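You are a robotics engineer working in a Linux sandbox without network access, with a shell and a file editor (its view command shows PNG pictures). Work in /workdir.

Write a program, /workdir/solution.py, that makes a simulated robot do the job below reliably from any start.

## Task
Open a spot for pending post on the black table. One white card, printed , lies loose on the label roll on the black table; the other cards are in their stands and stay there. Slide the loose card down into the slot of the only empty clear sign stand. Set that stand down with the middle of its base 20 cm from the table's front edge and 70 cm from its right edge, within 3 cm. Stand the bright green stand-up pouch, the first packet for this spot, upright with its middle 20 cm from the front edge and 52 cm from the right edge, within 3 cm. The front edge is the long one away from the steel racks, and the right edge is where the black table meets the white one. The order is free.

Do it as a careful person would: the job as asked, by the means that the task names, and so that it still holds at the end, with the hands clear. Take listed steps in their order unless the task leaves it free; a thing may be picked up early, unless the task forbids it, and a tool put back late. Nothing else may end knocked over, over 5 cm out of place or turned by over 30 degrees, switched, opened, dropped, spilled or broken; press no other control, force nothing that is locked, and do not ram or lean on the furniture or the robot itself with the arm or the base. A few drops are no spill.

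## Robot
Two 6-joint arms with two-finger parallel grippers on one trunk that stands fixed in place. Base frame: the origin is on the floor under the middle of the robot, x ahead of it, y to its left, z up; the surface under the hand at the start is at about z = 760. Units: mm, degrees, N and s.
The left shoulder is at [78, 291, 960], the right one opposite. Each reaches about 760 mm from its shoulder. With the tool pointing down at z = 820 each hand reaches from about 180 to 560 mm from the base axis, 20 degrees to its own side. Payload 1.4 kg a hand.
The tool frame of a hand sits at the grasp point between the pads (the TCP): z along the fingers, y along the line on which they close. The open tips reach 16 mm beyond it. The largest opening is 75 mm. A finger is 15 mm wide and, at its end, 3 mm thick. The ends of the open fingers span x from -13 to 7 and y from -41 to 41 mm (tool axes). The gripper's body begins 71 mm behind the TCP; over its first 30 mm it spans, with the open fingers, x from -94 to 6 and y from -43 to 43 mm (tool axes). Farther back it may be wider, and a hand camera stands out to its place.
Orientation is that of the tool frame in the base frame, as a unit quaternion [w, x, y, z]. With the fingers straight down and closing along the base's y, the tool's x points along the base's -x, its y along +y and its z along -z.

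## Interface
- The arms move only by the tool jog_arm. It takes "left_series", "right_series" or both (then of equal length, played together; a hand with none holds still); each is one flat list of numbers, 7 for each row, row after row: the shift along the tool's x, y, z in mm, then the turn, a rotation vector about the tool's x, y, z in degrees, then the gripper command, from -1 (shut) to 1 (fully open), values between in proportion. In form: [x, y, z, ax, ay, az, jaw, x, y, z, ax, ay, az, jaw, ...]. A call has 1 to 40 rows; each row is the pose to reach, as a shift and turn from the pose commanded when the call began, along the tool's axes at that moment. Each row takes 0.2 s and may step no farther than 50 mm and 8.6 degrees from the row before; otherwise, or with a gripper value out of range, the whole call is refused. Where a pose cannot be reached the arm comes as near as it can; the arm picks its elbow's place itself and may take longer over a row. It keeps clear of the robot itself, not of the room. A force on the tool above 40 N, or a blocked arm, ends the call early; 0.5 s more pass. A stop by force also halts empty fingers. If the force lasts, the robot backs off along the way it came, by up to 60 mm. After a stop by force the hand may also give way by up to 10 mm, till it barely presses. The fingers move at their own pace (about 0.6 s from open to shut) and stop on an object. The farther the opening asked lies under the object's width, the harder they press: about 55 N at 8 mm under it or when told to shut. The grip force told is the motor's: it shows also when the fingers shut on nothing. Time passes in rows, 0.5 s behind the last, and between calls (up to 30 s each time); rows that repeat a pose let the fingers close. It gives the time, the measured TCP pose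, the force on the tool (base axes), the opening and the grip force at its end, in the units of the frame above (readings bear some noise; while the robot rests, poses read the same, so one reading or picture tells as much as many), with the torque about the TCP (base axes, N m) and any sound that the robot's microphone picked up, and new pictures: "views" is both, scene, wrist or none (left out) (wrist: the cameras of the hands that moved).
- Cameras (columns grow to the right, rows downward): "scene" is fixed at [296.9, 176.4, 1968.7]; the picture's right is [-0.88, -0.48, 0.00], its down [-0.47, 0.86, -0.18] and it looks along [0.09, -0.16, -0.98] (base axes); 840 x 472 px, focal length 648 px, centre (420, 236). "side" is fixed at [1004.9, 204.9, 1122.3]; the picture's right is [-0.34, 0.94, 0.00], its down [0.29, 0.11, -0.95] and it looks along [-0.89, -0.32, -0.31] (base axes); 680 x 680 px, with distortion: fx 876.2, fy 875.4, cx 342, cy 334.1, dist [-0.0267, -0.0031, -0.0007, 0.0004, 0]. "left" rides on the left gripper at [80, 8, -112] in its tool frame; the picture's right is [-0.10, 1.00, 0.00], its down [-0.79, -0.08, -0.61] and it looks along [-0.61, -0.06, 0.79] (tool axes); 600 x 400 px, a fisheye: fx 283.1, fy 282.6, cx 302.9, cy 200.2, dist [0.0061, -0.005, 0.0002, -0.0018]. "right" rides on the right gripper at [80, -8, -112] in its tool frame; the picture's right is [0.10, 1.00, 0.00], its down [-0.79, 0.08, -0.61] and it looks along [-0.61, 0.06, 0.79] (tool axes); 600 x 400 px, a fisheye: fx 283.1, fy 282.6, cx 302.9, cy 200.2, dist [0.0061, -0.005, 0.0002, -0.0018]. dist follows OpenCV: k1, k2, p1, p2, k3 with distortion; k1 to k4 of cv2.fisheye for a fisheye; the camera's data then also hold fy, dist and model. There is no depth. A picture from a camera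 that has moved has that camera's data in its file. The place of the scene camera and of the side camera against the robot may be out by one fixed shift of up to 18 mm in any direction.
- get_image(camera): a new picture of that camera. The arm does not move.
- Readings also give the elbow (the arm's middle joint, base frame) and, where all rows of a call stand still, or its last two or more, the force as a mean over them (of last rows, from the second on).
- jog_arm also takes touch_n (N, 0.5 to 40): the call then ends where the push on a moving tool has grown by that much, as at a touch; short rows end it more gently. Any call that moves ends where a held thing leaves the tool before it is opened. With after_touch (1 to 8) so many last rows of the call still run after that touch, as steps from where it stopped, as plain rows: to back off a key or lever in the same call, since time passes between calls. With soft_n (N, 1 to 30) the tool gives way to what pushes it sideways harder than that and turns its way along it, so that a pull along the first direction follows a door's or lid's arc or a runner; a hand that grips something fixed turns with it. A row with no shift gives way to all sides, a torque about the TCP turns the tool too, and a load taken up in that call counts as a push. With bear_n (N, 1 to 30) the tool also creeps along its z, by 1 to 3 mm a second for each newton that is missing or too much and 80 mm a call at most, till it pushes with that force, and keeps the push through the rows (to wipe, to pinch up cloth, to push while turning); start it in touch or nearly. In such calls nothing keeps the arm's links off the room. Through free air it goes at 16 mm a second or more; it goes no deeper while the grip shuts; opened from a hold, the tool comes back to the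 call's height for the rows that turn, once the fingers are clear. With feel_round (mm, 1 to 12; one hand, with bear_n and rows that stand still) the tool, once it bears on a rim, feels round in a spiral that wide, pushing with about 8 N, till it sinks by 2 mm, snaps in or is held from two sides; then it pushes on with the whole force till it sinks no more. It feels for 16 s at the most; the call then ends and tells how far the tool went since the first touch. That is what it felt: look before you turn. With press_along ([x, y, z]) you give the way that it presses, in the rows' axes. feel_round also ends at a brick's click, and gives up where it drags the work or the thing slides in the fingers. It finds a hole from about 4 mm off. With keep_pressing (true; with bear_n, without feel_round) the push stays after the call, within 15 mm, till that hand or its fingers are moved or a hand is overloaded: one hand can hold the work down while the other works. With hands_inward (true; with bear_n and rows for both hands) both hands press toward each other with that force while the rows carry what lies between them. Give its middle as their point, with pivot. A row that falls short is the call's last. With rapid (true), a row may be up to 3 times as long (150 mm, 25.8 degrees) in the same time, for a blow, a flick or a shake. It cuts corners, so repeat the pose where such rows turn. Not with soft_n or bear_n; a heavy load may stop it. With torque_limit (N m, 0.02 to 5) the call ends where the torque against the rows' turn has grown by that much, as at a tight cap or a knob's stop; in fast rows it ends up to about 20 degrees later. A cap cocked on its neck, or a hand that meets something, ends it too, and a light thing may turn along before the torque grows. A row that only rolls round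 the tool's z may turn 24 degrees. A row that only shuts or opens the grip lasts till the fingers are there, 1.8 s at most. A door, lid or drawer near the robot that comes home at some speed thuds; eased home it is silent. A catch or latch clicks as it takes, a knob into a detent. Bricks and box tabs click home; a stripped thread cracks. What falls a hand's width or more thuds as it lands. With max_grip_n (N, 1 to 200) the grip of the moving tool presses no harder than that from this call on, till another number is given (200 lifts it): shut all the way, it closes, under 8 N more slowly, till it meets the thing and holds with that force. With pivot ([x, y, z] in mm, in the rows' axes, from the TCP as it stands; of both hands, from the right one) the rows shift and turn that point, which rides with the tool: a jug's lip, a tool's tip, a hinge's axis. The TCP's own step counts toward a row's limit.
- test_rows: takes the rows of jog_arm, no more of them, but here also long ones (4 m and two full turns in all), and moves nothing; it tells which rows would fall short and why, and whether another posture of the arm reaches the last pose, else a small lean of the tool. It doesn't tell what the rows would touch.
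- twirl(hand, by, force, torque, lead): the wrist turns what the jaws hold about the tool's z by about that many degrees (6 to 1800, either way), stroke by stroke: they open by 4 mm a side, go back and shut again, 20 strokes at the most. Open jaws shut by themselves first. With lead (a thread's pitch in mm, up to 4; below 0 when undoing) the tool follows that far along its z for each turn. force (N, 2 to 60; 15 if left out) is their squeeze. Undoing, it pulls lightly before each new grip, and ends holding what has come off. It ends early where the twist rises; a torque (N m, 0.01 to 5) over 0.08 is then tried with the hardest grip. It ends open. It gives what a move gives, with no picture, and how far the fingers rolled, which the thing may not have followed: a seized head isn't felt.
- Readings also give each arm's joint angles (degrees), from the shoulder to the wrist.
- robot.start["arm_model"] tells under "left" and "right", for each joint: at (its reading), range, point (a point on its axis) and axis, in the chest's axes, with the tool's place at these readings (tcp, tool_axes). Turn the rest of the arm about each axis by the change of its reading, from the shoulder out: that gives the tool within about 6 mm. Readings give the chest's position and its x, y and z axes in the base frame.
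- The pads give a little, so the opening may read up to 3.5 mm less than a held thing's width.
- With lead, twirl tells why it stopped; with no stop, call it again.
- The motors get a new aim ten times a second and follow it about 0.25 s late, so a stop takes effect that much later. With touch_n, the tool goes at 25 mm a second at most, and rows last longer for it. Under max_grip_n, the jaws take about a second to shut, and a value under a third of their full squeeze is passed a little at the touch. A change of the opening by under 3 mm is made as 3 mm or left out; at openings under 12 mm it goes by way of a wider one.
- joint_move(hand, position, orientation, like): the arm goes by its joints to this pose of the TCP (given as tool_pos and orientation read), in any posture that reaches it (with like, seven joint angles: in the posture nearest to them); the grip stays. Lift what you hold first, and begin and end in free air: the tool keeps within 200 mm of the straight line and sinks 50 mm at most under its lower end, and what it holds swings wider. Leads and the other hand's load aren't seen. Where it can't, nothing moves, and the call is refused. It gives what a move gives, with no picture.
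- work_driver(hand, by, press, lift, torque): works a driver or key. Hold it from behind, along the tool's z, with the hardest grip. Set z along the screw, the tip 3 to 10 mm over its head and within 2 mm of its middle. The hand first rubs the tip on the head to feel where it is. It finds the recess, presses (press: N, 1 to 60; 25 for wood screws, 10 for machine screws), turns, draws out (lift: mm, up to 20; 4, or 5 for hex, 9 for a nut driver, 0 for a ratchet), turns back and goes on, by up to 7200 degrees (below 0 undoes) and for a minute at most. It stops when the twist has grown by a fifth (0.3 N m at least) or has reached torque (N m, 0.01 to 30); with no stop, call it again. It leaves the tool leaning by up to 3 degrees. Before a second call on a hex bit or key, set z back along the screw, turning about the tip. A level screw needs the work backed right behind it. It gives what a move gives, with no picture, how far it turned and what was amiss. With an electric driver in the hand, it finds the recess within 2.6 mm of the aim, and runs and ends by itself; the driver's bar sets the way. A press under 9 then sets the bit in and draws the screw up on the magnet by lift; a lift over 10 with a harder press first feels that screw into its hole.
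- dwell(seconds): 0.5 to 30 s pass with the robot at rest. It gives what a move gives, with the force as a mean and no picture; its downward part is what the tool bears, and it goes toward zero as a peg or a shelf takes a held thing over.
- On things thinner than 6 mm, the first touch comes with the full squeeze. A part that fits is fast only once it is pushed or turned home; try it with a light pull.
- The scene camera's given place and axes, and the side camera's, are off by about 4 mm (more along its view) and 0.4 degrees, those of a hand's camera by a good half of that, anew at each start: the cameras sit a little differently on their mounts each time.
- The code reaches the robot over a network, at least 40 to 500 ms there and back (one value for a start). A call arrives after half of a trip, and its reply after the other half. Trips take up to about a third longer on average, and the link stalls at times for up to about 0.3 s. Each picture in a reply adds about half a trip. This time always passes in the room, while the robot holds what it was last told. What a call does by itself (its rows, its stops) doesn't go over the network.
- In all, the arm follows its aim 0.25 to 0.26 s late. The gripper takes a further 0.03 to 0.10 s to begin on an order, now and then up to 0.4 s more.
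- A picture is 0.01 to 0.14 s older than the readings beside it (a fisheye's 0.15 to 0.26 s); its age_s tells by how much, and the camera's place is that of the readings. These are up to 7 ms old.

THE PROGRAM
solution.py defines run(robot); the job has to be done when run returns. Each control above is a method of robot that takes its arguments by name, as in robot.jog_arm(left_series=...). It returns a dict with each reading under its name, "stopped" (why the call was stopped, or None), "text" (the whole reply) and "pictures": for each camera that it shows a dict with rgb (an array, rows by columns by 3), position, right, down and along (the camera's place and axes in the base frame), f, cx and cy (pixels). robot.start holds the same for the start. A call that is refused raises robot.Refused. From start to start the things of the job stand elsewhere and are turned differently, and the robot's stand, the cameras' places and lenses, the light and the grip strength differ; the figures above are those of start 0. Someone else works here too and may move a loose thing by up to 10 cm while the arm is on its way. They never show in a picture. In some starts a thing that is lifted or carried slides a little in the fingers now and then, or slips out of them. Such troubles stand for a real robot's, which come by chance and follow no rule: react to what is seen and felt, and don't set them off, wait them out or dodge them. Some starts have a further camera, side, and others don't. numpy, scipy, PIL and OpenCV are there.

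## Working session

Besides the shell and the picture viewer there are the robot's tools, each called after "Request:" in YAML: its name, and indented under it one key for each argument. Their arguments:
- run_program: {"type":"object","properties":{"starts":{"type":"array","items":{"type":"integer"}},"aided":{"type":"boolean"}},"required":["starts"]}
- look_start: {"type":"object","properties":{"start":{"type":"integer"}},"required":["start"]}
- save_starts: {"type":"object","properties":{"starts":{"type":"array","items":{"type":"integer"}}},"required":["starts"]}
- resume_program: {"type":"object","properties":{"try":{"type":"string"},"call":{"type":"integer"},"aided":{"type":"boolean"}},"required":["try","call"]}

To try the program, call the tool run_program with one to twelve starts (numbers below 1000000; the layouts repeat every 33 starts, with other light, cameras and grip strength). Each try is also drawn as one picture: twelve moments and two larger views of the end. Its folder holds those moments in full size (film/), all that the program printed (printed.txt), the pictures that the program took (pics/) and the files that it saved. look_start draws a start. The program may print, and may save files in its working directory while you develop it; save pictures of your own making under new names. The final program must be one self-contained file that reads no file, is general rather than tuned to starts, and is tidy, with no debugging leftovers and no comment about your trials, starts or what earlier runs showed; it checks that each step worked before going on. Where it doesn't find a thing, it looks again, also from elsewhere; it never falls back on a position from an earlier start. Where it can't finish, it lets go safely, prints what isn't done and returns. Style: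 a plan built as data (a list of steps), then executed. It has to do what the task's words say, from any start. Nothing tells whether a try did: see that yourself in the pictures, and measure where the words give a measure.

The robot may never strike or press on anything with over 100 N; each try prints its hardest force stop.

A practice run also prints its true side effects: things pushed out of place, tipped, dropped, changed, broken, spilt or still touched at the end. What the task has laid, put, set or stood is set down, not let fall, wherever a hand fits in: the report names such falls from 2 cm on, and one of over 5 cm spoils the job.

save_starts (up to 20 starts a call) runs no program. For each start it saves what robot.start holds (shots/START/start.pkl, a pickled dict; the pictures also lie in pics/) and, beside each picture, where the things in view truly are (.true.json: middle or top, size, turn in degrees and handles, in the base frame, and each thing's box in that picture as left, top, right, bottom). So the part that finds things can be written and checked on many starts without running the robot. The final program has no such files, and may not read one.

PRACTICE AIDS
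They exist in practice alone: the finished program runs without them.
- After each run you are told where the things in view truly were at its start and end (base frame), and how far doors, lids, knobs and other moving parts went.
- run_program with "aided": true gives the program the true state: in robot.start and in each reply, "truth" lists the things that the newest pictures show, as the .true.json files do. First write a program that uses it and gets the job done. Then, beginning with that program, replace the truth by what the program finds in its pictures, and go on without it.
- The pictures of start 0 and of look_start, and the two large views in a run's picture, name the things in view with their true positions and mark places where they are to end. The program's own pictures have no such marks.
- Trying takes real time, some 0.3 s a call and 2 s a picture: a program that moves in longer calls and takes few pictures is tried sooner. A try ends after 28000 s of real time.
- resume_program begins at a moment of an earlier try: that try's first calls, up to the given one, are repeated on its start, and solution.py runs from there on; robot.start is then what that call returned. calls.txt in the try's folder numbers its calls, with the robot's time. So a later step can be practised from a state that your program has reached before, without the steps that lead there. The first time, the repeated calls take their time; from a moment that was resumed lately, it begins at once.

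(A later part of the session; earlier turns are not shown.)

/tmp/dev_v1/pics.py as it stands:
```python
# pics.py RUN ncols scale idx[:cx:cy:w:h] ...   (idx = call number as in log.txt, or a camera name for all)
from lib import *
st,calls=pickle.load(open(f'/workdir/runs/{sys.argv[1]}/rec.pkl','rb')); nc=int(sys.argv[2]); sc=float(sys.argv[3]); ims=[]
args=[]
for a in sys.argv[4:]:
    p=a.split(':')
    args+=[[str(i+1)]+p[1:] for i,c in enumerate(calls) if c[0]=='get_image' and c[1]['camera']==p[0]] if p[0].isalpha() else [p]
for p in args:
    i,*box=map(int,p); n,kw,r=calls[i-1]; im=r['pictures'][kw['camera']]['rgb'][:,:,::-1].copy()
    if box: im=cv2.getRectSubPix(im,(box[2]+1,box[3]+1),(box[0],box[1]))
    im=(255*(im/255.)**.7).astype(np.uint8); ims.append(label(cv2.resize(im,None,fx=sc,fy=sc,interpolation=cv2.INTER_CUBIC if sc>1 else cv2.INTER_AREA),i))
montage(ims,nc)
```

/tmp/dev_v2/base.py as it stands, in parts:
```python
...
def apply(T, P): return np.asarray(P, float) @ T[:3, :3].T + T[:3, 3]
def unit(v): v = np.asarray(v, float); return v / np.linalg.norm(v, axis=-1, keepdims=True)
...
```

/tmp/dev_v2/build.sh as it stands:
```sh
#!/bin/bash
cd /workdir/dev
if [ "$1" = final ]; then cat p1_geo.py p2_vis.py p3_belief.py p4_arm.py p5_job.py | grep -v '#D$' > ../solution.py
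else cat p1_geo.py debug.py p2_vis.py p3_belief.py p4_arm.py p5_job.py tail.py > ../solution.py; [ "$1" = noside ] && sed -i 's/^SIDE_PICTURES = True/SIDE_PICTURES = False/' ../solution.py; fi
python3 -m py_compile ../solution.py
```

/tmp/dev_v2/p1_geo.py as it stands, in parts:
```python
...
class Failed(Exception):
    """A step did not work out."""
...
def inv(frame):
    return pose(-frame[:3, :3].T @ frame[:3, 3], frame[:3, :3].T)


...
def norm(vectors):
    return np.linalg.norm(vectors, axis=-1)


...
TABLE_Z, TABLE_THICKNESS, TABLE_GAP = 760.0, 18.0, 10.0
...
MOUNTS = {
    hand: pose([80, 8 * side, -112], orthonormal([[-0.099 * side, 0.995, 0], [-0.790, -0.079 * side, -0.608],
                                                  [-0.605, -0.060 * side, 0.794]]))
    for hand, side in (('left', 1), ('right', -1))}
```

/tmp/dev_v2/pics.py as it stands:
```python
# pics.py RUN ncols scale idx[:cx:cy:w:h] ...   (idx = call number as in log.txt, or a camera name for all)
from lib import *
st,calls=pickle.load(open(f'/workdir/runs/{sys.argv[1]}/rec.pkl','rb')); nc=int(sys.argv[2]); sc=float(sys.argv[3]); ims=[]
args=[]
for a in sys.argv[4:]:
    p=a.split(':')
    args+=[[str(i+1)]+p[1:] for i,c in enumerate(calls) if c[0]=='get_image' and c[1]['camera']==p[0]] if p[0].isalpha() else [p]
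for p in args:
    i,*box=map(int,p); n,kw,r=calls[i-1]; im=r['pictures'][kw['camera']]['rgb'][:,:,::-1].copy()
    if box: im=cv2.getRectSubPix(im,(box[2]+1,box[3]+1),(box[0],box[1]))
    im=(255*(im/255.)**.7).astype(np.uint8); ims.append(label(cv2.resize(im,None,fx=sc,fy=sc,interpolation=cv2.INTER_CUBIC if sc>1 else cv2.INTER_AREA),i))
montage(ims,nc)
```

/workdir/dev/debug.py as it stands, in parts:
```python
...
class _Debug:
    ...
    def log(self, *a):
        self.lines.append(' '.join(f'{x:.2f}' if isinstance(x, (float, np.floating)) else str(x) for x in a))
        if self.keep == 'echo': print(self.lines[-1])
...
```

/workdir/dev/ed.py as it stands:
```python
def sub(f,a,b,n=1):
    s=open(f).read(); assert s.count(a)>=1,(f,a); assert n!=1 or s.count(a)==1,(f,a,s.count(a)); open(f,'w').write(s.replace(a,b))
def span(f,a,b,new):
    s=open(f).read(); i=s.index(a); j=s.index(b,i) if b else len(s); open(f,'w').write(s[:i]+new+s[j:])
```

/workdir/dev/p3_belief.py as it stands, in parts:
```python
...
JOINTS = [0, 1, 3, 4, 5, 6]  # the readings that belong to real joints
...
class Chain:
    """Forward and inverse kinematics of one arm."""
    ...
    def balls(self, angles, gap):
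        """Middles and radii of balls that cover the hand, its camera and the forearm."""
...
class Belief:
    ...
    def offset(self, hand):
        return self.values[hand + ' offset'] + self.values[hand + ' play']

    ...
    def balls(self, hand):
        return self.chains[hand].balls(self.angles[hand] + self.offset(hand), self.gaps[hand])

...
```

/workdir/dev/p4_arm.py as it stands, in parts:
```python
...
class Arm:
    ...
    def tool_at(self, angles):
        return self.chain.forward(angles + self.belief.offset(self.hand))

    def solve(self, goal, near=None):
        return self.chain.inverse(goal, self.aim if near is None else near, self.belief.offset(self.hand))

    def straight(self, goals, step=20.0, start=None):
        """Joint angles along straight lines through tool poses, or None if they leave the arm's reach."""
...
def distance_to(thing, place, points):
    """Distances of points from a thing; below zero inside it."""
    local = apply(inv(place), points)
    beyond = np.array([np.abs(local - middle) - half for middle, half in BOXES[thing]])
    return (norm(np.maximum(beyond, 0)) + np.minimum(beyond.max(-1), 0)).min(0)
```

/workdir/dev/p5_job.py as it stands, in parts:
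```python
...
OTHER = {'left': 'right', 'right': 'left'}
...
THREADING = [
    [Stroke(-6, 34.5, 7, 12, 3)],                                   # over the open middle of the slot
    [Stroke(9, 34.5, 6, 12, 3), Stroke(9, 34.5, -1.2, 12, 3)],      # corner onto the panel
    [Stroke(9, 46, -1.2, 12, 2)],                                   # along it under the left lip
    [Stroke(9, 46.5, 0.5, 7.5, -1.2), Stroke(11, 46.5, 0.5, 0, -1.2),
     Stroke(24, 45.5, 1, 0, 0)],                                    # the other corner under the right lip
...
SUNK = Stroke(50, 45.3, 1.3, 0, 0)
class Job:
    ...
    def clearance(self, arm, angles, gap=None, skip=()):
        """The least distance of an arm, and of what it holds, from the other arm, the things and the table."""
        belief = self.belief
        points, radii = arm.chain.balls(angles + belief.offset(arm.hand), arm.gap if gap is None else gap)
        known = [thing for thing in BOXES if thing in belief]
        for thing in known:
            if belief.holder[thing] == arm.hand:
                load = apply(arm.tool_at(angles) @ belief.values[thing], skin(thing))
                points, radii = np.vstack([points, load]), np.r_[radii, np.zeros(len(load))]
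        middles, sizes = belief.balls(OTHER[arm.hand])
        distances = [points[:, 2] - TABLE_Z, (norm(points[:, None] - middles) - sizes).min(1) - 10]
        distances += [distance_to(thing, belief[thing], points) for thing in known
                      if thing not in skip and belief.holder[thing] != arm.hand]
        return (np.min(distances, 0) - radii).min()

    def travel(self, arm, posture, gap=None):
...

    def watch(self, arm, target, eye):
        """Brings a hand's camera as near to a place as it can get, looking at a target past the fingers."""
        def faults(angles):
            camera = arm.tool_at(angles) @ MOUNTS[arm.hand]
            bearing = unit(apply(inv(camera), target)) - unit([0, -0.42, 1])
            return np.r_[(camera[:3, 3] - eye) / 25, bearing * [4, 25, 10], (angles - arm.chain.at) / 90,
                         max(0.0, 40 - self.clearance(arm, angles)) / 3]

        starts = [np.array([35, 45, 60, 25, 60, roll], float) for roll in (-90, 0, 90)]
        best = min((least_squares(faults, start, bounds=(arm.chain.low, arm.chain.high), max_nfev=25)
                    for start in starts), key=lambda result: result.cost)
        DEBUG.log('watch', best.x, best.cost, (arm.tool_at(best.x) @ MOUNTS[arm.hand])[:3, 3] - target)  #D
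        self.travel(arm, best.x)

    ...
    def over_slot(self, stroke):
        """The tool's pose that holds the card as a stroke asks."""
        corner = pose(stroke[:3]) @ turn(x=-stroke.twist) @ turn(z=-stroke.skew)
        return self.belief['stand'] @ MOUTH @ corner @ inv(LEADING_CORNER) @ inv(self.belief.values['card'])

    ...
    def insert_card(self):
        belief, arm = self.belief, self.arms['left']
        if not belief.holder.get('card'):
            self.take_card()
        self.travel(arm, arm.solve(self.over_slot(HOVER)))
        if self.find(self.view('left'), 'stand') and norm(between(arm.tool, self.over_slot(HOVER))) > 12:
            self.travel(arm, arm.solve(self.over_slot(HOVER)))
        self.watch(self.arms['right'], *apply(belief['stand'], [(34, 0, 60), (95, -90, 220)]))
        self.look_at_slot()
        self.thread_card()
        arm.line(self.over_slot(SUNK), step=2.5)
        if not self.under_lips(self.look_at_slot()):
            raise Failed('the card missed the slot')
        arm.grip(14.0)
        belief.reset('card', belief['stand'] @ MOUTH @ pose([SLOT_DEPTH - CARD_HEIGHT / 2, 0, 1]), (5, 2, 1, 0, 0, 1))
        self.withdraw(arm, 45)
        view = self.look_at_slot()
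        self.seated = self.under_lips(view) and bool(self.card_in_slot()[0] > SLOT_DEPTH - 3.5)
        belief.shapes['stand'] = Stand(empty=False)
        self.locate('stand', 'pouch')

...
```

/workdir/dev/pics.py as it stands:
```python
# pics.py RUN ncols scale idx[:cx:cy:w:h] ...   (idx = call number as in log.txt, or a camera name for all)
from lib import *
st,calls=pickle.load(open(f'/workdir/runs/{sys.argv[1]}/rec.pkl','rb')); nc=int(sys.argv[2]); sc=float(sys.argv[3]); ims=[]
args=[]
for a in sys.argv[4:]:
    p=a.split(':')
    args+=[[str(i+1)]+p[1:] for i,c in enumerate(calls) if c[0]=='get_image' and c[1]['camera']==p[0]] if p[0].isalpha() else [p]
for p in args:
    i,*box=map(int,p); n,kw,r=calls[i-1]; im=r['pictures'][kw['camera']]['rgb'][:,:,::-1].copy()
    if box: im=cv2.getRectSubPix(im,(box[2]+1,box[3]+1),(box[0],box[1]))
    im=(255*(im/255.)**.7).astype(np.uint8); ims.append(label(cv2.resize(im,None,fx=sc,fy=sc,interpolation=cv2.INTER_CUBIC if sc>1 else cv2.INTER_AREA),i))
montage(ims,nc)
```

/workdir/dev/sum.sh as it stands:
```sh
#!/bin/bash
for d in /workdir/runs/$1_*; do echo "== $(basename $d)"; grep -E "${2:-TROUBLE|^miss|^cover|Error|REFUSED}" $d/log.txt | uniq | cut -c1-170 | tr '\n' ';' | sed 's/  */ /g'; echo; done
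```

```bash
cd /workdir/dev; cp -r /workdir/dev /tmp/dev_v3; grep -n -A200 '^pinch' ../runs/011_start3/log.txt | grep -v -E '^[0-9]+-(see|\[)' | sed 's/  */ /g' | cut -c1-210 | head -60
```

```text
112:pinch [-23. 49.5 0. -0.7 7.98 9.98]
113- l t 70.80 n 33 at [ 412.2 -113.2 928.5] err [-1.3 -2.6 1.7] dq [ 0.23 -0.05 -0.47 0.45 -0.09 0.66] F [-1.1, 7.4, 0.0] gap 24.50 0.00 
117:pinch [-23. 41. 0. 1.22 13.96 -9.95]
118- l t 74.40 n 14 at [417.2 -45.7 834.4] err [ 0.7 -0.4 2.6] dq [-0.03 0.02 -0. -1. 0.17 -0.34] F [-2.5, 3.8, 4.2] gap 24.50 0.00 
121:pinch [-23. 41. 0. 1.22 13.96 -9.95]
122- l t 77.00 n 9 at [414.9 -76.2 830.9] err [ 1. 1.5 -0.5] dq [-0.17 0.18 0.21 -0.75 -0.01 -0.49] F [-0.5, 5.1, 2.6] gap 24.50 0.30 
124-side card ([460.0, -120.0, 828.0], 90.0, 0) stand ([443.0, 156.0, 786.0], 90.0, 0) pouch ([436.0, -19.0, 828.0], None, None) roll ([450.0, -120.0, 793.0], -90.0, 0)
125- grip l t 78.20 [415.7 -78.9 838.5] 0.40 53.70 
126- l t 80.00 n 6 at [415.7 -78.7 876.1] err [-0. 0.1 -2.4] dq [ 0. 0.34 -0.08 0.12 -0.03 -0.4 ] F [2.2, -2.9, -3.7] gap 0.00 52.90 
128-side card ([460.0, -121.0, 867.0], 89.0, 12) stand ([443.0, 156.0, 786.0], 90.0, 0) pouch ([436.0, -19.0, 828.0], None, None) roll ([450.0, -120.0, 793.0], -90.0, 0)
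129- l t 83.90 n 15 at [430.3 205.3 892.7] err [-1. 1.9 0.3] dq [-0.29 -0.4 0.38 -0.08 -0.14 -0.03] F [4.3, -1.2, -1.3] gap 0.00 53.90 
132-watch [ 38.1 43.8 65.19 34.49 48.9 -93.01] 5.07 [ 87.17 -146.8 158.3 ]
133- r t 90.30 n 27 at [482.3 118.8 949. ] err [ 1. -1. 4.4] dq [-0.11 -0.28 -0.46 0.53 0.09 0.11] F [-4.7, -2.8, 0.9] gap 15.10 0.00 
139-rel [-22.98 36.45 9.58 -3.48 -0.17 -11.93] tip [-22.19 42.6 -0.25 -0.05 0.01 -9.69]
140- l t 92.80 n 7 at [437.4 207. 873.6] err [-1.4 -0.3 -2.2] dq [ 0.02 0.15 0.22 -0.13 -0.15 0.31] F [-3.0, 0.0, 0.9] gap 0.00 53.40 
146-rel [ -5.28 32.83 4.72 -3.29 -0.01 -12.33] tip [-22.45 43.28 -0.32 -0.08 0.08 -9.6 ]
147- l t 95.80 n 10 at [443. 207.5 861.2] err [ 1.8 -0. 2.3] dq [ 0.01 -0.13 -0.16 -0.15 0.17 0.01] F [2.7, -0.3, -0.5] gap 0.00 53.60 
153-rel [ 8.73 34.09 2.77 -3.06 -0.85 -12.12] tip [-22.87 43.22 -0.36 -0.1 0.1 -9.36]
154- l t 97.80 n 5 at [440.7 218.7 859.1] err [-0.4 -0.7 -0.3] dq [ 0.14 0.04 -0.13 0.31 0.07 -0.09] F [2.0, -0.5, -2.4] gap 0.00 53.60 
160-rel [ 9.92 45.02 -0.23 -1.44 -0.08 -12.08] tip [-22.86 43.58 -0.41 -0.15 0.13 -9.31]
161- l t 101.40 n 13 at [447.6 204. 851.1] err [-2.2 -0.3 0.6] dq [ 0.03 -0.5 0.3 0.37 -0.32 -0.21] F [-3.3, 0.5, 2.3] gap 0.00 53.20 
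167-rel [20.5 43.67 -0.29 0.03 0.06 -0.23] tip [-22.48 43.09 -0.44 -0.18 0.13 -9.24]
168-cover 20.50 -0.29 1.91 6.92
169- l t 102.70 n 12 at [448.3 205.1 852.2] err [-18.8 0.5 22.3] dq [ 1.12 -7.1 2.65 4.53 0.65 1.09] F [-3.3, 1.4, 0.6] gap 0.00 53.90 ['left hand out of reach, approached as far as the arm can: row 1 (row 1: t
170-TROUBLE the left arm stopped: it fell short of its path
172-side card ([480.0, 156.0, 823.0], 90.0, 52) stand ([442.0, 157.0, 786.0], 90.0, 0) pouch ([436.0, -19.0, 828.0], None, None) roll ([450.0, -120.0, 793.0], -90.0, 0)
173- l t 106.40 n 11 at [423.2 205.2 885.8] err [1.3 0. 0.2] dq [ 0.01 0.31 -0.4 0.16 0.22 0.19] F [6.2, -3.2, -2.4] gap 0.00 53.10 
174- l t 107.50 n 3 at [432.7 208.9 891.3] err [ 1.1 1. -0.1] dq [-0.16 0.09 0.17 -0.52 0.04 -0.36] F [2.1, -2.8, -1.4] gap 0.00 53.60 
177-watch [ 36.4 43.74 64.6 34.2 48.27 -91.77] 5.47 [ 87.28 -152.06 155.22]
178- r t 108.80 n 1 at [482.9 119.8 946.2] err [-1. 1. 3.1] dq [ 0.17 -0.27 -0.15 0.17 0.13 0.26] F [0.9, 0.5, 0.1] gap 15.10 0.10 
184-rel [-20.93 35.28 12.11 -2.73 -0.56 -11.91] tip [-22.35 43.13 -0.52 -0.26 0.18 -9.29]
185- l t 111.20 n 7 at [436.5 208.6 873.1] err [-1.3 -0.2 -2.8] dq [ 0.08 0.29 0.26 -0.26 -0.01 0.11] F [-2.6, -0.6, 1.8] gap 0.00 53.80 
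191-rel [ -5.08 34.04 5.24 -2.93 -0.21 -11.94] tip [-22.37 43.34 -0.57 -0.29 0.19 -9.35]
192- l t 114.20 n 10 at [441.4 209.2 859.7] err [ 1.1 -0.1 1.3] dq [-0.07 -0.06 -0.19 0.02 -0.08 0.28] F [5.0, -0.4, -1.0] gap 0.00 53.50 
198-rel [ 9.1 34.4 0.36 -3.33 -0.41 -12.2 ] tip [-22.6 43.4 -0.59 -0.31 0.2 -9.13]
199- l t 116.20 n 5 at [441.1 220.1 859.9] err [ 0.8 -0.6 0.9] dq [ 0.03 -0.01 -0.15 -0.02 -0.05 0.23] F [3.9, -1.4, -1.6] gap 0.00 53.70 
205-rel [ 9.03 44.79 0.64 -2.1 -0.33 -12.13] tip [-22.62 43.57 -0.61 -0.33 0.22 -9.14]
206- l t 119.90 n 13 at [449.9 205.5 849.9] err [-0.4 -0.4 -0.4] dq [ 0.05 0.01 0.03 0.03 -0.08 0.06] F [-3.2, 0.9, 0.2] gap 0.00 53.60 
212-rel [22.45 43.85 0.41 -0.06 -0.05 -0.13] tip [-22.37 43.17 -0.62 -0.34 0.22 -9.09]
213-cover 22.45 0.41 1.97 6.51
214- l t 123.30 n 12 at [466.5 207. 828.7] err [-1.1 0.1 -0.7] dq [ 0.13 -0.02 0.24 -0.25 0.26 0.51] F [-3.1, 0.7, 0.7] gap 0.00 53.60 
220-rel [49.48 44.87 0.55 -0.36 -0.1 0.11] tip [-22.27 43.15 -0.64 -0.35 0.22 -9.12]
221-cover 49.48 0.55 1.48 5.25
222- grip l t 124.70 [469.5 205.6 831.2] 14.00 0.00 
223- l t 126.30 n 5 at [441.8 213. 866.5] err [ 1.4 -0.1 1.6] dq [-0.08 -0.11 -0.05 -0.25 -0.04 0.02] F [6.0, -1.1, -0.9] gap 14.00 0.10 
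229-rel [57.38 44.41 1.06 0.1 -0. 0.13] tip [ 305.19 -154.02 -872.35 -36.8 -104.66 -106.43]
230-cover 57.38 1.06 2.94 5.90
231- l t 130.70 n 17 at [ 245.4 440.5 1031.9] err [0.4 0.7 1.8] dq [-0.21 -0.11 -0.31 0.05 -0.2 -0.07] F [3.0, 1.7, 0.1] gap 14.00 0.00 
232- r t 136.70 n 27 at [ 247.1 -440.8 1031.2] err [ 1.2 -1.2 0.9] dq [ 0.23 0.02 -0.2 -0.25 0.42 0.11] F [1.3, -1.5, 2.5] gap 15.10 0.10 
237-STEP set the stand down on its spot
238-miss stand [2.08 0.64]
239-miss stand [2.08 0.64]
240-STEP stand the pouch on its spot
241-miss pouch [-4.47 2.39]
242-miss pouch [-4.47 2.39]
```

```bash
cd /workdir/dev && sed -n 169p ../runs/011_start3/log.txt | cut -c150-900; grep -h -E '^watch' ../runs/011_*/log.txt; cat > t15.py <<'E'
from lib import *
import itertools
for run in sorted(glob.glob('../runs/011_*')):
    st,calls=pickle.load(open(run+'/rec.pkl','rb')); C={h:Chain(st,h) for h in MOUNTS}; out=[]
    for i,(n,k,r) in enumerate(calls):
        if n=='jog_arm' and not isinstance(r,str):
            B={h:C[h].balls(np.array(r[h+'_joint angles'])[JOINTS],r[h+'_finger_gap']) for h in MOUNTS}
            d=norm(B['left'][0][:,None]-B['right'][0])-B['left'][1][:,None]-B['right'][1]
            if d.min()<70: out.append((i+1,round(d.min()),*map(int,np.unravel_index(d.argmin(),d.shape)),'X' if 'out of reach' in r['text'] else ''))
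    print(run,out[-9:])
E
python3 t15.py; grep -n 'side$' ../runs/011_start3/log.txt
```

```text
hand out of reach, approached as far as the arm can: row 1 (row 1: the arm would meet the other arm; short by 4.0 mm and 0.0 degrees)']
watch [ 36.21  44.23  65.61  32.11  47.5  -90.96] 5.99 [  79.43 -160.29  155.32]
watch [ 32.63  52.84  51.51  29.04  49.76 -98.82] 7.35 [  50.7  -168.58  173.95]
watch [ 38.1   43.8   65.19  34.49  48.9  -93.01] 5.07 [  87.17 -146.8   158.3 ]
watch [ 36.4   43.74  64.6   34.2   48.27 -91.77] 5.47 [  87.28 -152.06  155.22]
watch [  33.7    48.09   61.09   29.32   42.39 -107.7 ] 4.76 [  82.09 -139.65  164.32]
watch [ 34.92  47.29  60.97  24.86  59.91 -90.14] 10.59 [  25.22 -182.76  183.03]
watch [ 34.8   46.79  60.36  24.18  59.61 -90.25] 9.98 [  27.21 -178.74  190.83]
../runs/011_start1 [(61, 52, 24, 15, ''), (64, 57, 7, 2, ''), (67, 56, 7, 2, ''), (70, 55, 24, 2, ''), (73, 63, 7, 2, ''), (76, 30, 24, 2, ''), (79, 24, 24, 0, ''), (82, 23, 24, 0, ''), (83, 38, 24, 2, '')]
../runs/011_start2 [(61, 38, 7, 2, ''), (64, 39, 24, 2, ''), (67, 39, 24, 2, ''), (70, 50, 24, 2, ''), (73, 26, 24, 2, ''), (76, 30, 30, 12, ''), (79, 30, 30, 12, ''), (80, 26, 24, 2, '')]
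../runs/011_start3 [(78, 36, 24, 7, ''), (80, 49, 24, 7, ''), (83, 53, 24, 7, ''), (86, 59, 24, 7, ''), (89, 68, 24, 4, ''), (92, 37, 24, 2, ''), (95, 31, 24, 2, ''), (98, 29, 24, 2, ''), (99, 42, 24, 4, '')]
../runs/011_start6 [(60, 43, 24, 15, ''), (63, 50, 24, 12, ''), (66, 47, 24, 2, ''), (69, 55, 7, 2, ''), (72, 24, 24, 2, ''), (75, 22, 24, 2, ''), (78, 21, 24, 2, ''), (79, 31, 24, 4, '')]
../runs/011_start8 [(59, 39, 7, 2, ''), (62, 44, 7, 2, ''), (65, 44, 24, 2, ''), (68, 56, 24, 2, ''), (71, 23, 24, 0, ''), (74, 27, 24, 0, ''), (77, 26, 24, 0, ''), (78, 29, 24, 2, '')]
../runs/011_start9 [(61, 50, 7, 2, ''), (64, 51, 7, 2, ''), (67, 53, 24, 2, ''), (70, 65, 24, 2, ''), (73, 32, 30, 15, ''), (76, 39, 24, 0, ''), (79, 37, 24, 0, ''), (80, 39, 30, 15, '')]
123:[53] side
127:[56] side
171:[75] side
```

```bash
cd /workdir/dev && sed -i 's/out\[-9:\]/[o for o in out if o[1]<32 or o[4]]/' t15.py && python3 t15.py | grep start3; rm -f /tmp/m.png; python3 pics.py 011_start3 2 1 75:400:400:560:400 73
```

```text
../runs/011_start3 [(71, 21, 24, 4, ''), (74, 21, 24, 4, 'X'), (77, 19, 24, 7, ''), (95, 31, 24, 2, ''), (98, 29, 24, 2, '')]
```

View /tmp/m.png

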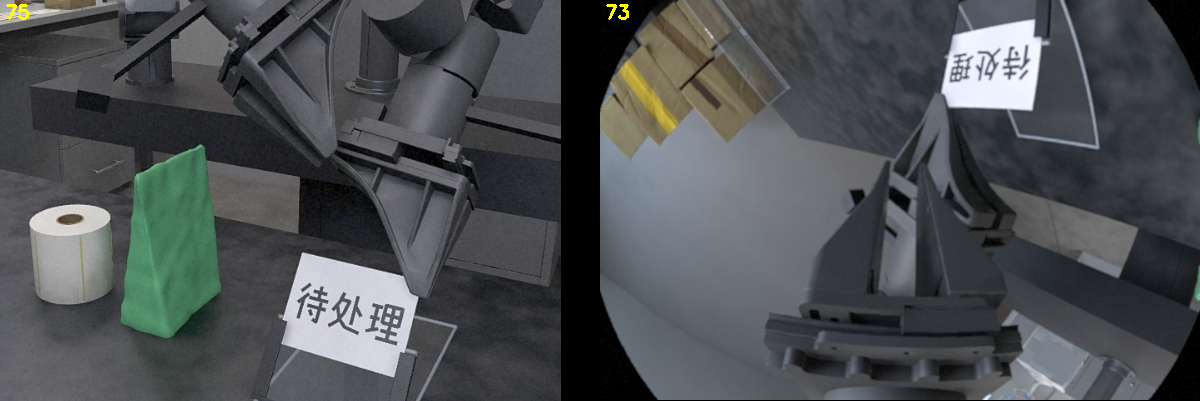

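```bash
cd /workdir/dev && python3 - <<'E'
from ed import *
f='p5_job.py'
span(f,"    def watch(self","        starts = ",'''    def watch(self, arm, target, eye, busy):
        """Brings a hand's camera as near to a place as it can get, looking at a target past the fingers.

        It leaves room for the other arm in all the postures in which that one will be busy.
        """
        other = self.arms[OTHER[arm.hand]]
        taken = [other.balls(posture) for posture in busy]

        def faults(angles):
            camera = arm.tool_at(angles) @ MOUNTS[arm.hand]
            bearing = unit(apply(inv(camera), target)) - unit([0, -0.42, 1])
            own = arm.balls(angles)
            room = min(self.clearance(arm, angles) + 10, *(gap_between(own, balls) for balls in taken))
            return np.r_[(camera[:3, 3] - eye) / 25, bearing * [4, 25, 10], (angles - arm.chain.at) / 90,
                         max(0.0, 42 - room) / 3]

''')
sub(f,"""arm.chain.balls(angles + belief.offset(arm.hand), arm.gap if gap is None else gap)""","arm.balls(angles, gap)")
sub(f,"""        middles, sizes = belief.balls(OTHER[arm.hand])
        distances = [points[:, 2] - TABLE_Z, (norm(points[:, None] - middles) - sizes).min(1) - 10]
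        distances += [distance_to(thing, belief[thing], points) for thing in known
                      if thing not in skip and belief.holder[thing] != arm.hand]
        return (np.min(distances, 0) - radii).min()
""","""        distances = [distance_to(thing, belief[thing], points) for thing in known
                     if thing not in skip and belief.holder[thing] != arm.hand]
        return min((np.min([points[:, 2] - TABLE_Z, *distances], 0) - radii).min(),
                   gap_between((points, radii), belief.balls(OTHER[arm.hand])) - 10)
""")
sub(f,"""        self.watch(self.arms['right'], *apply(belief['stand'], [(34, 0, 60), (95, -90, 220)]))
""","""        busy = arm.straight([self.over_slot(strokes[-1]) for strokes in (*THREADING, [SUNK])])
        if busy is None:
            raise Failed('the slot is out of reach')
        self.watch(self.arms['right'], *apply(belief['stand'], [(34, 0, 60), (95, -90, 220)]), busy)
""")
f='p4_arm.py'
sub(f,"""    def solve(self""","""    def balls(self, angles, gap=None):
        return self.chain.balls(angles + self.belief.offset(self.hand), self.gap if gap is None else gap)

    def solve(self""")
open(f,'a').write('''

def gap_between(balls, others):
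    return (norm(balls[0][:, None] - others[0]) - balls[1][:, None] - others[1]).min()
''')
E
./build.sh noside
```

```text
(no output)
```

Request:
run_program:
  starts: [10,11,12,13,14,15,16,17,18,19,20,21]
  aided: true

```text
start 10: the program ran to its end; ended at 225 s after 144 calls; force stops 0; side effects: none; picture: runs/012_start10/film.png
truly, at the start (base frame, mm): status card middle [560.0, -120.0, 828.0], turned 90.0 degrees; pending sign stand slot top [560.0, 27.0, 767.0], turned 90.0 degrees; pending sign stand middle [478.0, 27.0, 786.0], turned 90.0 degrees; black table middle [779.0, 530.0, 380.0], turned -90.0 degrees; green stand-up pouch middle [416.0, -115.0, 830.0], turned -90.0 degrees; label roll middle [550.0, -120.0, 793.0], turned -90.0 degrees; small kraft pending parcel middle [655.0, -440.0, 795.0], turned -88.0 degrees
truly, at the end (base frame, mm): status card middle [567.0, -132.0, 828.0], turned 98.0 degrees; pending sign stand slot top [623.0, 154.0, 767.0], turned 90.0 degrees; pending sign stand middle [540.0, 154.0, 786.0], turned 90.0 degrees; black table middle [779.0, 530.0, 380.0], turned -90.0 degrees; green stand-up pouch middle [531.0, -20.0, 828.0]
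Trouble: the right arm cannot reach that far
Trouble: the right arm cannot reach that far
Trouble: the right arm cannot reach that far
Trouble: the right arm cannot reach that far
Trouble: the card is not in the hand
Trouble: no way to pinch the card
Trouble: no way to pinch the card
Trouble: the right arm cannot reach that far
Not done: slide the card into the stand

start 11: the program ran to its end; ended at 130 s after 85 calls; force stops 0; side effects: none; picture: runs/012_start11/film.png
truly, at the start (base frame, mm): status card middle [510.0, -170.0, 828.0], turned 90.0 degrees; pending sign stand slot top [515.0, -27.0, 767.0], turned 90.0 degrees; pending sign stand middle [433.0, -27.0, 786.0], turned 90.0 degrees; black table middle [729.0, 480.0, 380.0], turned -90.0 degrees; green stand-up pouch middle [367.0, -227.0, 830.0], turned -90.0 degrees; label roll middle [500.0, -170.0, 793.0], turned -90.0 degrees; small kraft pending parcel middle [605.0, -490.0, 795.0], turned -88.0 degrees
truly, at the end (base frame, mm): status card middle [554.0, 106.0, 793.0], turned 90.0 degrees; pending sign stand slot top [575.0, 106.0, 767.0], turned 90.0 degrees; pending sign stand middle [493.0, 106.0, 786.0], turned 90.0 degrees; black table middle [729.0, 480.0, 380.0], turned -90.0 degrees; green stand-up pouch middle [491.0, -76.0, 828.0]; small kraft pending parcel middle [605.0, -490.0, 795.0], turned -88.0 degrees; label roll middle [500.0, -170.0, 793.0], turned -90.0 degrees
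Done.

start 12: the program ran to its end; ended at 119 s after 83 calls; force stops 0; side effects: none; picture: runs/012_start12/film.png
truly, at the start (base frame, mm): status card middle [460.0, -120.0, 828.0], turned 90.0 degrees; pending sign stand slot top [423.0, 51.0, 767.0], turned 90.0 degrees; pending sign stand middle [341.0, 51.0, 786.0], turned 90.0 degrees; black table middle [679.0, 530.0, 380.0], turned -90.0 degrees; green stand-up pouch middle [279.0, -195.0, 830.0], turned -90.0 degrees; label roll middle [450.0, -120.0, 793.0], turned -90.0 degrees; small kraft pending parcel middle [555.0, -440.0, 795.0], turned -88.0 degrees; dented exception parcel middle [592.0, -615.0, 791.0], turned -95.0 degrees
truly, at the end (base frame, mm): status card middle [507.0, 148.0, 793.0], turned 90.0 degrees; pending sign stand slot top [528.0, 149.0, 767.0], turned 90.0 degrees; pending sign stand middle [446.0, 149.0, 786.0], turned 90.0 degrees; black table middle [679.0, 530.0, 380.0], turned -90.0 degrees; green stand-up pouch middle [435.0, -26.0, 828.0]; small kraft pending parcel middle [555.0, -440.0, 795.0], turned -88.0 degrees; label roll middle [450.0, -120.0, 793.0], turned -90.0 degrees
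Done.

start 13: the program ran to its end; ended at 128 s after 85 calls; force stops 0; side effects: none; picture: runs/012_start13/film.png
truly, at the start (base frame, mm): status card middle [460.0, -70.0, 828.0], turned 90.0 degrees; pending sign stand slot top [423.0, 109.0, 767.0], turned 90.0 degrees; pending sign stand middle [341.0, 109.0, 786.0], turned 90.0 degrees; black table middle [679.0, 580.0, 380.0], turned -90.0 degrees; green stand-up pouch middle [310.0, -169.0, 830.0], turned -90.0 degrees; label roll middle [450.0, -70.0, 793.0], turned -90.0 degrees; small kraft pending parcel middle [555.0, -390.0, 795.0], turned -88.0 degrees
truly, at the end (base frame, mm): status card middle [504.0, 208.0, 793.0], turned 91.0 degrees; pending sign stand slot top [525.0, 209.0, 767.0], turned 91.0 degrees; pending sign stand middle [443.0, 209.0, 786.0], turned 91.0 degrees; black table middle [679.0, 580.0, 380.0], turned -90.0 degrees; green stand-up pouch middle [431.0, 28.0, 828.0]; small kraft pending parcel middle [555.0, -390.0, 795.0], turned -88.0 degrees; dented exception parcel middle [592.0, -565.0, 791.0], turned -95.0 degrees
Done.

start 14: the program ran to its end; ended at 133 s after 89 calls; force stops 0; side effects: none; picture: runs/012_start14/film.png
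truly, at the start (base frame, mm): status card middle [510.0, -170.0, 828.0], turned 90.0 degrees; pending sign stand slot top [460.0, -15.0, 767.0], turned 90.0 degrees; pending sign stand middle [378.0, -15.0, 786.0], turned 90.0 degrees; black table middle [729.0, 480.0, 380.0], turned -90.0 degrees; green stand-up pouch middle [335.0, -231.0, 830.0], turned -90.0 degrees; label roll middle [500.0, -170.0, 793.0], turned -90.0 degrees; small kraft pending parcel middle [605.0, -490.0, 795.0], turned -88.0 degrees
truly, at the end (base frame, mm): status card middle [554.0, 121.0, 793.0], turned 92.0 degrees; pending sign stand slot top [576.0, 120.0, 767.0], turned 92.0 degrees; pending sign stand middle [493.0, 117.0, 786.0], turned 92.0 degrees; black table middle [729.0, 480.0, 380.0], turned -90.0 degrees; green stand-up pouch middle [481.0, -72.0, 828.0]; small kraft pending parcel middle [605.0, -490.0, 795.0], turned -88.0 degrees
Done.

start 15: the program ran to its end; ended at 160 s after 101 calls; force stops 0; side effects: none; picture: runs/012_start15/film.png
truly, at the start (base frame, mm): status card middle [560.0, -120.0, 828.0], turned 90.0 degrees; pending sign stand slot top [542.0, 28.0, 767.0], turned 90.0 degrees; pending sign stand middle [460.0, 28.0, 786.0], turned 90.0 degrees; black table middle [779.0, 530.0, 380.0], turned -90.0 degrees; green stand-up pouch middle [415.0, -149.0, 830.0], turned -90.0 degrees; label roll middle [550.0, -120.0, 793.0], turned -90.0 degrees
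truly, at the end (base frame, mm): status card middle [605.0, 157.0, 793.0], turned 89.0 degrees; pending sign stand slot top [626.0, 157.0, 767.0], turned 89.0 degrees; pending sign stand middle [544.0, 158.0, 786.0], turned 89.0 degrees; black table middle [779.0, 530.0, 380.0], turned -90.0 degrees; green stand-up pouch middle [536.0, -26.0, 828.0]
Trouble: the right arm cannot reach that far
Trouble: the right arm stopped: it fell short of its path
Done.

start 16: the program ran to its end; ended at 134 s after 83 calls; force stops 0; side effects: none; picture: runs/012_start16/film.png
truly, at the start (base frame, mm): status card middle [510.0, -170.0, 828.0], turned 90.0 degrees; pending sign stand slot top [475.0, -4.0, 767.0], turned 90.0 degrees; pending sign stand middle [393.0, -4.0, 786.0], turned 90.0 degrees; black table middle [729.0, 480.0, 380.0], turned -90.0 degrees; green stand-up pouch middle [368.0, -236.0, 830.0], turned -90.0 degrees; label roll middle [500.0, -170.0, 793.0], turned -90.0 degrees; small kraft pending parcel middle [605.0, -490.0, 795.0], turned -88.0 degrees
truly, at the end (base frame, mm): status card middle [552.0, 109.0, 793.0], turned 90.0 degrees; pending sign stand slot top [573.0, 108.0, 767.0], turned 90.0 degrees; pending sign stand middle [491.0, 108.0, 786.0], turned 90.0 degrees; black table middle [729.0, 480.0, 380.0], turned -90.0 degrees; green stand-up pouch middle [486.0, -69.0, 828.0]; small kraft pending parcel middle [605.0, -490.0, 795.0], turned -88.0 degrees; label roll middle [500.0, -170.0, 793.0], turned -90.0 degrees
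Done.

start 17: the program ran to its end; ended at 143 s after 77 calls; force stops 0; side effects: none; picture: runs/012_start17/film.png
truly, at the start (base frame, mm): status card middle [560.0, -70.0, 828.0], turned 90.0 degrees; pending sign stand slot top [607.0, 90.0, 767.0], turned 90.0 degrees; pending sign stand middle [525.0, 90.0, 786.0], turned 90.0 degrees; black table middle [779.0, 580.0, 380.0], turned -90.0 degrees; green stand-up pouch middle [449.0, -127.0, 830.0], turned -90.0 degrees; label roll middle [550.0, -70.0, 793.0], turned -90.0 degrees
truly, at the end (base frame, mm): status card middle [602.0, 220.0, 793.0], turned 92.0 degrees; pending sign stand slot top [623.0, 222.0, 767.0], turned 92.0 degrees; pending sign stand middle [541.0, 219.0, 786.0], turned 92.0 degrees; black table middle [779.0, 580.0, 380.0], turned -90.0 degrees; green stand-up pouch middle [449.0, -127.0, 828.0]
Trouble: no way to grasp the pouch
Trouble: no way to grasp the pouch
Trouble: no way to grasp the pouch
Trouble: no way to grasp the pouch
Trouble: no way to grasp the pouch
Trouble: no way to grasp the pouch
Not done: stand the pouch on its spot

start 18: the program ran to its end; ended at 153 s after 87 calls; force stops 0; side effects: none; picture: runs/012_start18/film.png
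truly, at the start (base frame, mm): status card middle [460.0, -70.0, 828.0], turned 90.0 degrees; pending sign stand slot top [414.0, 76.0, 767.0], turned 90.0 degrees; pending sign stand middle [332.0, 76.0, 786.0], turned 90.0 degrees; black table middle [679.0, 580.0, 380.0], turned -90.0 degrees; green stand-up pouch middle [327.0, -110.0, 830.0], turned -90.0 degrees; label roll middle [450.0, -70.0, 793.0], turned -90.0 degrees; small kraft pending parcel middle [555.0, -390.0, 795.0], turned -88.0 degrees; dented exception parcel middle [592.0, -565.0, 791.0], turned -95.0 degrees
truly, at the end (base frame, mm): status card middle [504.0, 218.0, 793.0], turned 92.0 degrees; pending sign stand slot top [526.0, 218.0, 767.0], turned 92.0 degrees; pending sign stand middle [444.0, 214.0, 786.0], turned 92.0 degrees; black table middle [679.0, 580.0, 380.0], turned -90.0 degrees; green stand-up pouch middle [437.0, 28.0, 828.0]; small kraft pending parcel middle [555.0, -390.0, 795.0], turned -88.0 degrees; dented exception parcel middle [592.0, -565.0, 791.0], turned -95.0 degrees
Done.

start 19: the program ran to its end; ended at 130 s after 88 calls; force stops 0; side effects: none; picture: runs/012_start19/film.png
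truly, at the start (base frame, mm): status card middle [510.0, -170.0, 828.0], turned 90.0 degrees; pending sign stand slot top [519.0, -6.0, 767.0], turned 90.0 degrees; pending sign stand middle [437.0, -6.0, 786.0], turned 90.0 degrees; black table middle [729.0, 480.0, 380.0], turned -90.0 degrees; green stand-up pouch middle [402.0, -159.0, 830.0], turned -90.0 degrees; label roll middle [500.0, -170.0, 793.0], turned -90.0 degrees; small kraft pending parcel middle [605.0, -490.0, 795.0], turned -88.0 degrees
truly, at the end (base frame, mm): status card middle [557.0, 108.0, 793.0], turned 90.0 degrees; pending sign stand slot top [579.0, 107.0, 767.0], turned 90.0 degrees; pending sign stand middle [497.0, 107.0, 786.0], turned 90.0 degrees; black table middle [729.0, 480.0, 380.0], turned -90.0 degrees; green stand-up pouch middle [486.0, -75.0, 828.0]; small kraft pending parcel middle [605.0, -490.0, 795.0], turned -88.0 degrees; label roll middle [502.0, -176.0, 793.0], turned -88.0 degrees
Done.

start 20: the program ran to its end; ended at 154 s after 86 calls; force stops 0; side effects: none; picture: runs/012_start20/film.png
truly, at the start (base frame, mm): status card middle [510.0, -120.0, 828.0], turned 90.0 degrees; pending sign stand slot top [502.0, 30.0, 767.0], turned 90.0 degrees; pending sign stand middle [420.0, 30.0, 786.0], turned 90.0 degrees; black table middle [729.0, 530.0, 380.0], turned -90.0 degrees; green stand-up pouch middle [423.0, -207.0, 830.0], turned -90.0 degrees; label roll middle [500.0, -120.0, 793.0], turned -90.0 degrees
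truly, at the end (base frame, mm): status card middle [550.0, 160.0, 793.0], turned 90.0 degrees; pending sign stand slot top [572.0, 159.0, 767.0], turned 90.0 degrees; pending sign stand middle [489.0, 159.0, 786.0], turned 90.0 degrees; black table middle [729.0, 530.0, 380.0], turned -90.0 degrees; green stand-up pouch middle [479.0, -21.0, 828.0]; small kraft pending parcel middle [605.0, -440.0, 795.0], turned -88.0 degrees
Done.

start 21: the program ran to its end; ended at 83 s after 69 calls; force stops 0; side effects: green pouch tipped; picture: runs/012_start21/film.png
truly, at the start (base frame, mm): status card middle [460.0, -120.0, 828.0], turned 90.0 degrees; pending sign stand slot top [422.0, 45.0, 767.0], turned 90.0 degrees; pending sign stand middle [340.0, 45.0, 786.0], turned 90.0 degrees; black table middle [679.0, 530.0, 380.0], turned -90.0 degrees; green stand-up pouch middle [293.0, -134.0, 830.0], turned -90.0 degrees; label roll middle [450.0, -120.0, 793.0], turned -90.0 degrees; small kraft pending parcel middle [555.0, -440.0, 795.0], turned -88.0 degrees; dented exception parcel middle [592.0, -615.0, 791.0], turned -95.0 degrees
truly, at the end (base frame, mm): status card middle [401.0, 48.0, 793.0], turned 91.0 degrees; pending sign stand slot top [422.0, 48.0, 767.0], turned 91.0 degrees; pending sign stand middle [340.0, 46.0, 786.0], turned 91.0 degrees; black table middle [679.0, 530.0, 380.0], turned -90.0 degrees; green stand-up pouch middle [300.0, -142.0, 774.0]; label roll middle [451.0, -122.0, 793.0], turned -89.0 degrees; status card middle [738.0, -85.0, 793.0], turned -90.0 degrees; status card middle [773.0, 80.0, 793.0], turned -90.0 degrees; done sign stand middle [799.0, -85.0, 786.0], turned -90.0 degrees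; in-progress sign stand middle [834.0, 80.0, 786.0], turned -90.0 degrees
Trouble: the right arm cannot reach that far
Trouble: the right arm cannot reach that far
Trouble: the table's edges are not known
Trouble: the table's edges are not known
Trouble: the table's edges are not known
Trouble: the table's edges are not known
Trouble: the table's edges are not known
Trouble: the table's edges are not known
Trouble: the table's edges are not known
Trouble: the table's edges are not known
Trouble: the left arm stopped: it fell short of its path
Trouble: no clear way for the left arm
Trouble: no clear way for the left arm
Trouble: the table's edges are not known
Trouble: no clear way for the left arm
Trouble: the table's edges are not known
Trouble: no clear way for the left arm
Trouble: the table's edges are not known
Trouble: no clear way for the left arm
Trouble: the table's edges are not known
Trouble: no clear way for the left arm
Not done: find the table and the things; set the stand down on its spot; stand the pouch on its spot
```

```bash
cd /workdir/dev && ./sum.sh 012 'TROUBLE|^cover|^watch|Error|REFUSED'; df -h /workdir | tail -1
```

```text
== 012_start10
TROUBLE the right arm cannot reach that far;watch [ 23.6 84.95 16.89 43.08 53.35 115.5 ] 5.99 [ -9.37 -108.27 167.32];TROUBLE the card is not in the hand;TROUBLE no way to pinch the card;TROUBLE the right arm cannot reach that far;
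== 012_start11
watch [ 28.46 46.65 58.7 37.63 46.37 -94.86] 7.52 [ 81.71 -168.21 168.68];cover 22.76 0.28 2.26 4.21;cover 49.63 0.59 2.65 5.88;cover 57.73 0.77 2.45 6.17;
== 012_start12
watch [25.12 55.05 59.76 33.02 52.52 95.03] 9.28 [ -4.3 -120.5 213.33];cover 23.52 0.41 1.08 5.61;cover 49.35 1.18 4.18 4.19;cover 57.77 1.21 2.27 6.34;
== 012_start13
watch [ 36.94 58.68 36.8 32.63 47.48 -64.79] 13.16 [ 112.15 -175.99 161.46];cover 23.16 0.14 0.08 7.11;cover 49.09 0.79 3.11 5.17;cover 57.93 0.83 1.76 7.71;
== 012_start14
watch [ 27.49 54.5 47.2 46.38 40.36 -92.29] 7.89 [ 98.57 -160.05 142.49];cover 23.75 0.42 0.62 8.03;cover 49.35 1.03 3.76 5.30;cover 57.60 1.29 4.24 5.68;
== 012_start15
TROUBLE the right arm cannot reach that far;watch [ 30.49 66.18 26.7 39.36 46.78 -86.56] 8.45 [ 77.15 -159.43 174.63];TROUBLE the right arm stopped: it fell short of its path;watch [ 30.52 65.91 27.1 39.29 46.96 -86.71] 8.46 [ 76.71 -159.63 175.32];cover 22.45 0.35 2.20 5.46;cover 49.50 1.45 2.49 5.07;cover 57.69 0.81 2.60 6.21;
== 012_start16
watch [ 27.09 52.51 51.79 39.57 40.88 -89.11] 8.00 [ 90.24 -165.13 145.23];cover 22.62 0.59 0.20 7.61;cover 50.13 0.75 0.99 4.82;cover 57.67 0.95 4.30 5.16;
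== 012_start17
TROUBLE no way to grasp the pouch;watch [ 33.81 61.61 41.84 35.43 48.81 -104.21] 10.04 [ 62.82 -188.11 168.82];cover 22.89 2.17 3.45 5.68;cover 49.53 2.58 4.34 6.35;cover 56.83 1.24 2.51 8.25;TROUBLE no way to grasp the pouch;
== 012_start18
watch [ 40.74 47.18 59.24 25.54 51.8 -87.25] 7.17 [ 81.46 -157.17 181.64];cover 22.61 0.90 3.23 5.02;cover 49.69 1.68 3.11 4.13;cover 56.95 1.17 3.73 5.38;
== 012_start19
watch [ 28.2 61.43 35.67 39.2 51.76 -59.89] 9.88 [ 76.06 -171.69 140.62];cover 21.86 1.42 1.02 7.19;cover 50.08 1.26 -6.97 6.21;cover 57.92 1.03 2.78 6.49;
== 012_start20
watch [ 35. 46.13 61.93 26.62 55.41 -86.47] 9.34 [ 61.22 -180.31 177.66];cover 24.08 0.37 2.18 5.31;cover 50.74 0.66 -3.80 5.04;cover 57.38 1.00 4.14 5.33;
== 012_start21
TROUBLE the right arm cannot reach that far;TROUBLE the table's edges are not known;TROUBLE the left arm stopped: it fell short of its path;watch [ 43.93 45.42 59.61 59.2 77.23 -50.49] 1.66 [ 62.89 -104.96 164.63];cover 22.96 1.54 4.21 3.71;cover 48.52 1.70 3.51 4.46;cover 57.90 1.03 3.23 5.44;TROUBLE no clear way for the left arm;TROUBLE the table's edges are not known;TROUBLE no clear way for the left arm;TROUBLE the table's edges are not known;TROUBLE no clear way for the left arm;TROUBLE the table's edges are not known;TROUBLE no clear way for the left arm;TROUBLE the table's edges are not known;TROUBLE no clear way for the left arm;
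/dev/vda        252G  3.7G   78G   5% /
```

```bash
cd /workdir/dev; cat > lg.sh <<'E'
#!/bin/bash
# lg.sh RUN from to
sed -n "$2,$3p" /workdir/runs/$1/log.txt | sed -E 's/ dq \[[^]]*\]//; s/\.0([], ])/\1/g; s/  */ /g; s/\[ /[/g; s/, None//g' | cut -c1-${4:-200}
E
chmod +x lg.sh; ./lg.sh 012_start21 1 24; echo ......; grep -n TROUBLE ../runs/012_start10/log.txt ../runs/012_start15/log.txt | cut -c1-70; grep -h 'out of reach' ../runs/012_*/log.txt | cut -c140-
```

```text
STEP find the table and the things
 l t 4.00 n 13 at [246.6 439.3 1032.1] err [1.6 -0.7 2.1] F [2.6, 0.3, 1.5] gap 15.20 0.10 
 r t 5.90 n 3 at [244.3 -440.7 1030.6] err [-0.7 -0.7 0.6] F [3.2, -0.2, 2.9] gap 15.20 0.00 
[5] scene
see scene card 0.83 n3.2 [465.1 -128.4 827.5] -0.10 ([460, -120, 828], 90, 0)
see scene stand 1.00 n1.3 [347.3 38.6 760. ] -0.01 ([340, 45, 786], 90, 0)
see scene pouch 1.00 n3 [300.6 -141.8 760. ] -2.34 ([293, -134, 830], -90, 0)
see scene roll 0.81 n0.7 [458.8 -127. 760. ] -0.00 
[6] right
see right card 0.46 n4.5 [468.9 -126.5 827.5] -0.11 ([460, -120, 828], 90, 0)
see right pouch 0.78 n2.3 [301.9 -135.6 760. ] -2.44 ([293, -134, 830], -90, 0)
see right roll 0.30 n1.6 [458.7 -121.9 760. ] 0.00 
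see right table 0.00 n2.3 ([679, 530, 380], -90, 0)
TROUBLE the right arm cannot reach that far
[7] scene
see scene stand 1.00 n0.5 [349.9 45. 760. ] -0.07 ([340, 45, 786], 90, 0)
see scene pouch 1.00 n0.8 [303.6 -134.3 760. ] -1.26 ([293, -134, 830], -90, 0)
see scene card 1.00 n0.2 [469.2 -120.7 827.5] -0.21 ([460, -120, 828], 90, 0)
see scene roll 0.81 n0.3 [458.9 -121. 760. ] 0.00 
[8] scene
see scene card 1.00 n0.2 [469. -120.6 827.5] -0.22 ([460, -120, 828], 90, 0)
see scene stand 1.00 n0.4 [349.9 45.6 760. ] -0.07 ([340, 45, 786], 90, 0)
see scene pouch 1.00 n0.8 [303.3 -133.8 760. ] -1.01 ([293, -134, 830], -90, 0)
see scene roll 0.78 n0.2 [459.1 -120.4 760. ] 0.00 
......
../runs/012_start10/log.txt:84:TROUBLE the right arm cannot reach that
../runs/012_start10/log.txt:114:TROUBLE the right arm cannot reach tha
../runs/012_start10/log.txt:144:TROUBLE the right arm cannot reach tha
../runs/012_start10/log.txt:174:TROUBLE the right arm cannot reach tha
../runs/012_start10/log.txt:217:TROUBLE the card is not in the hand
../runs/012_start10/log.txt:230:TROUBLE no way to pinch the card
../runs/012_start10/log.txt:242:TROUBLE no way to pinch the card
../runs/012_start10/log.txt:272:TROUBLE the right arm cannot reach tha
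../runs/012_start15/log.txt:84:TROUBLE the right arm cannot reach that
../runs/012_start15/log.txt:160:TROUBLE the right arm stopped: it fell
```

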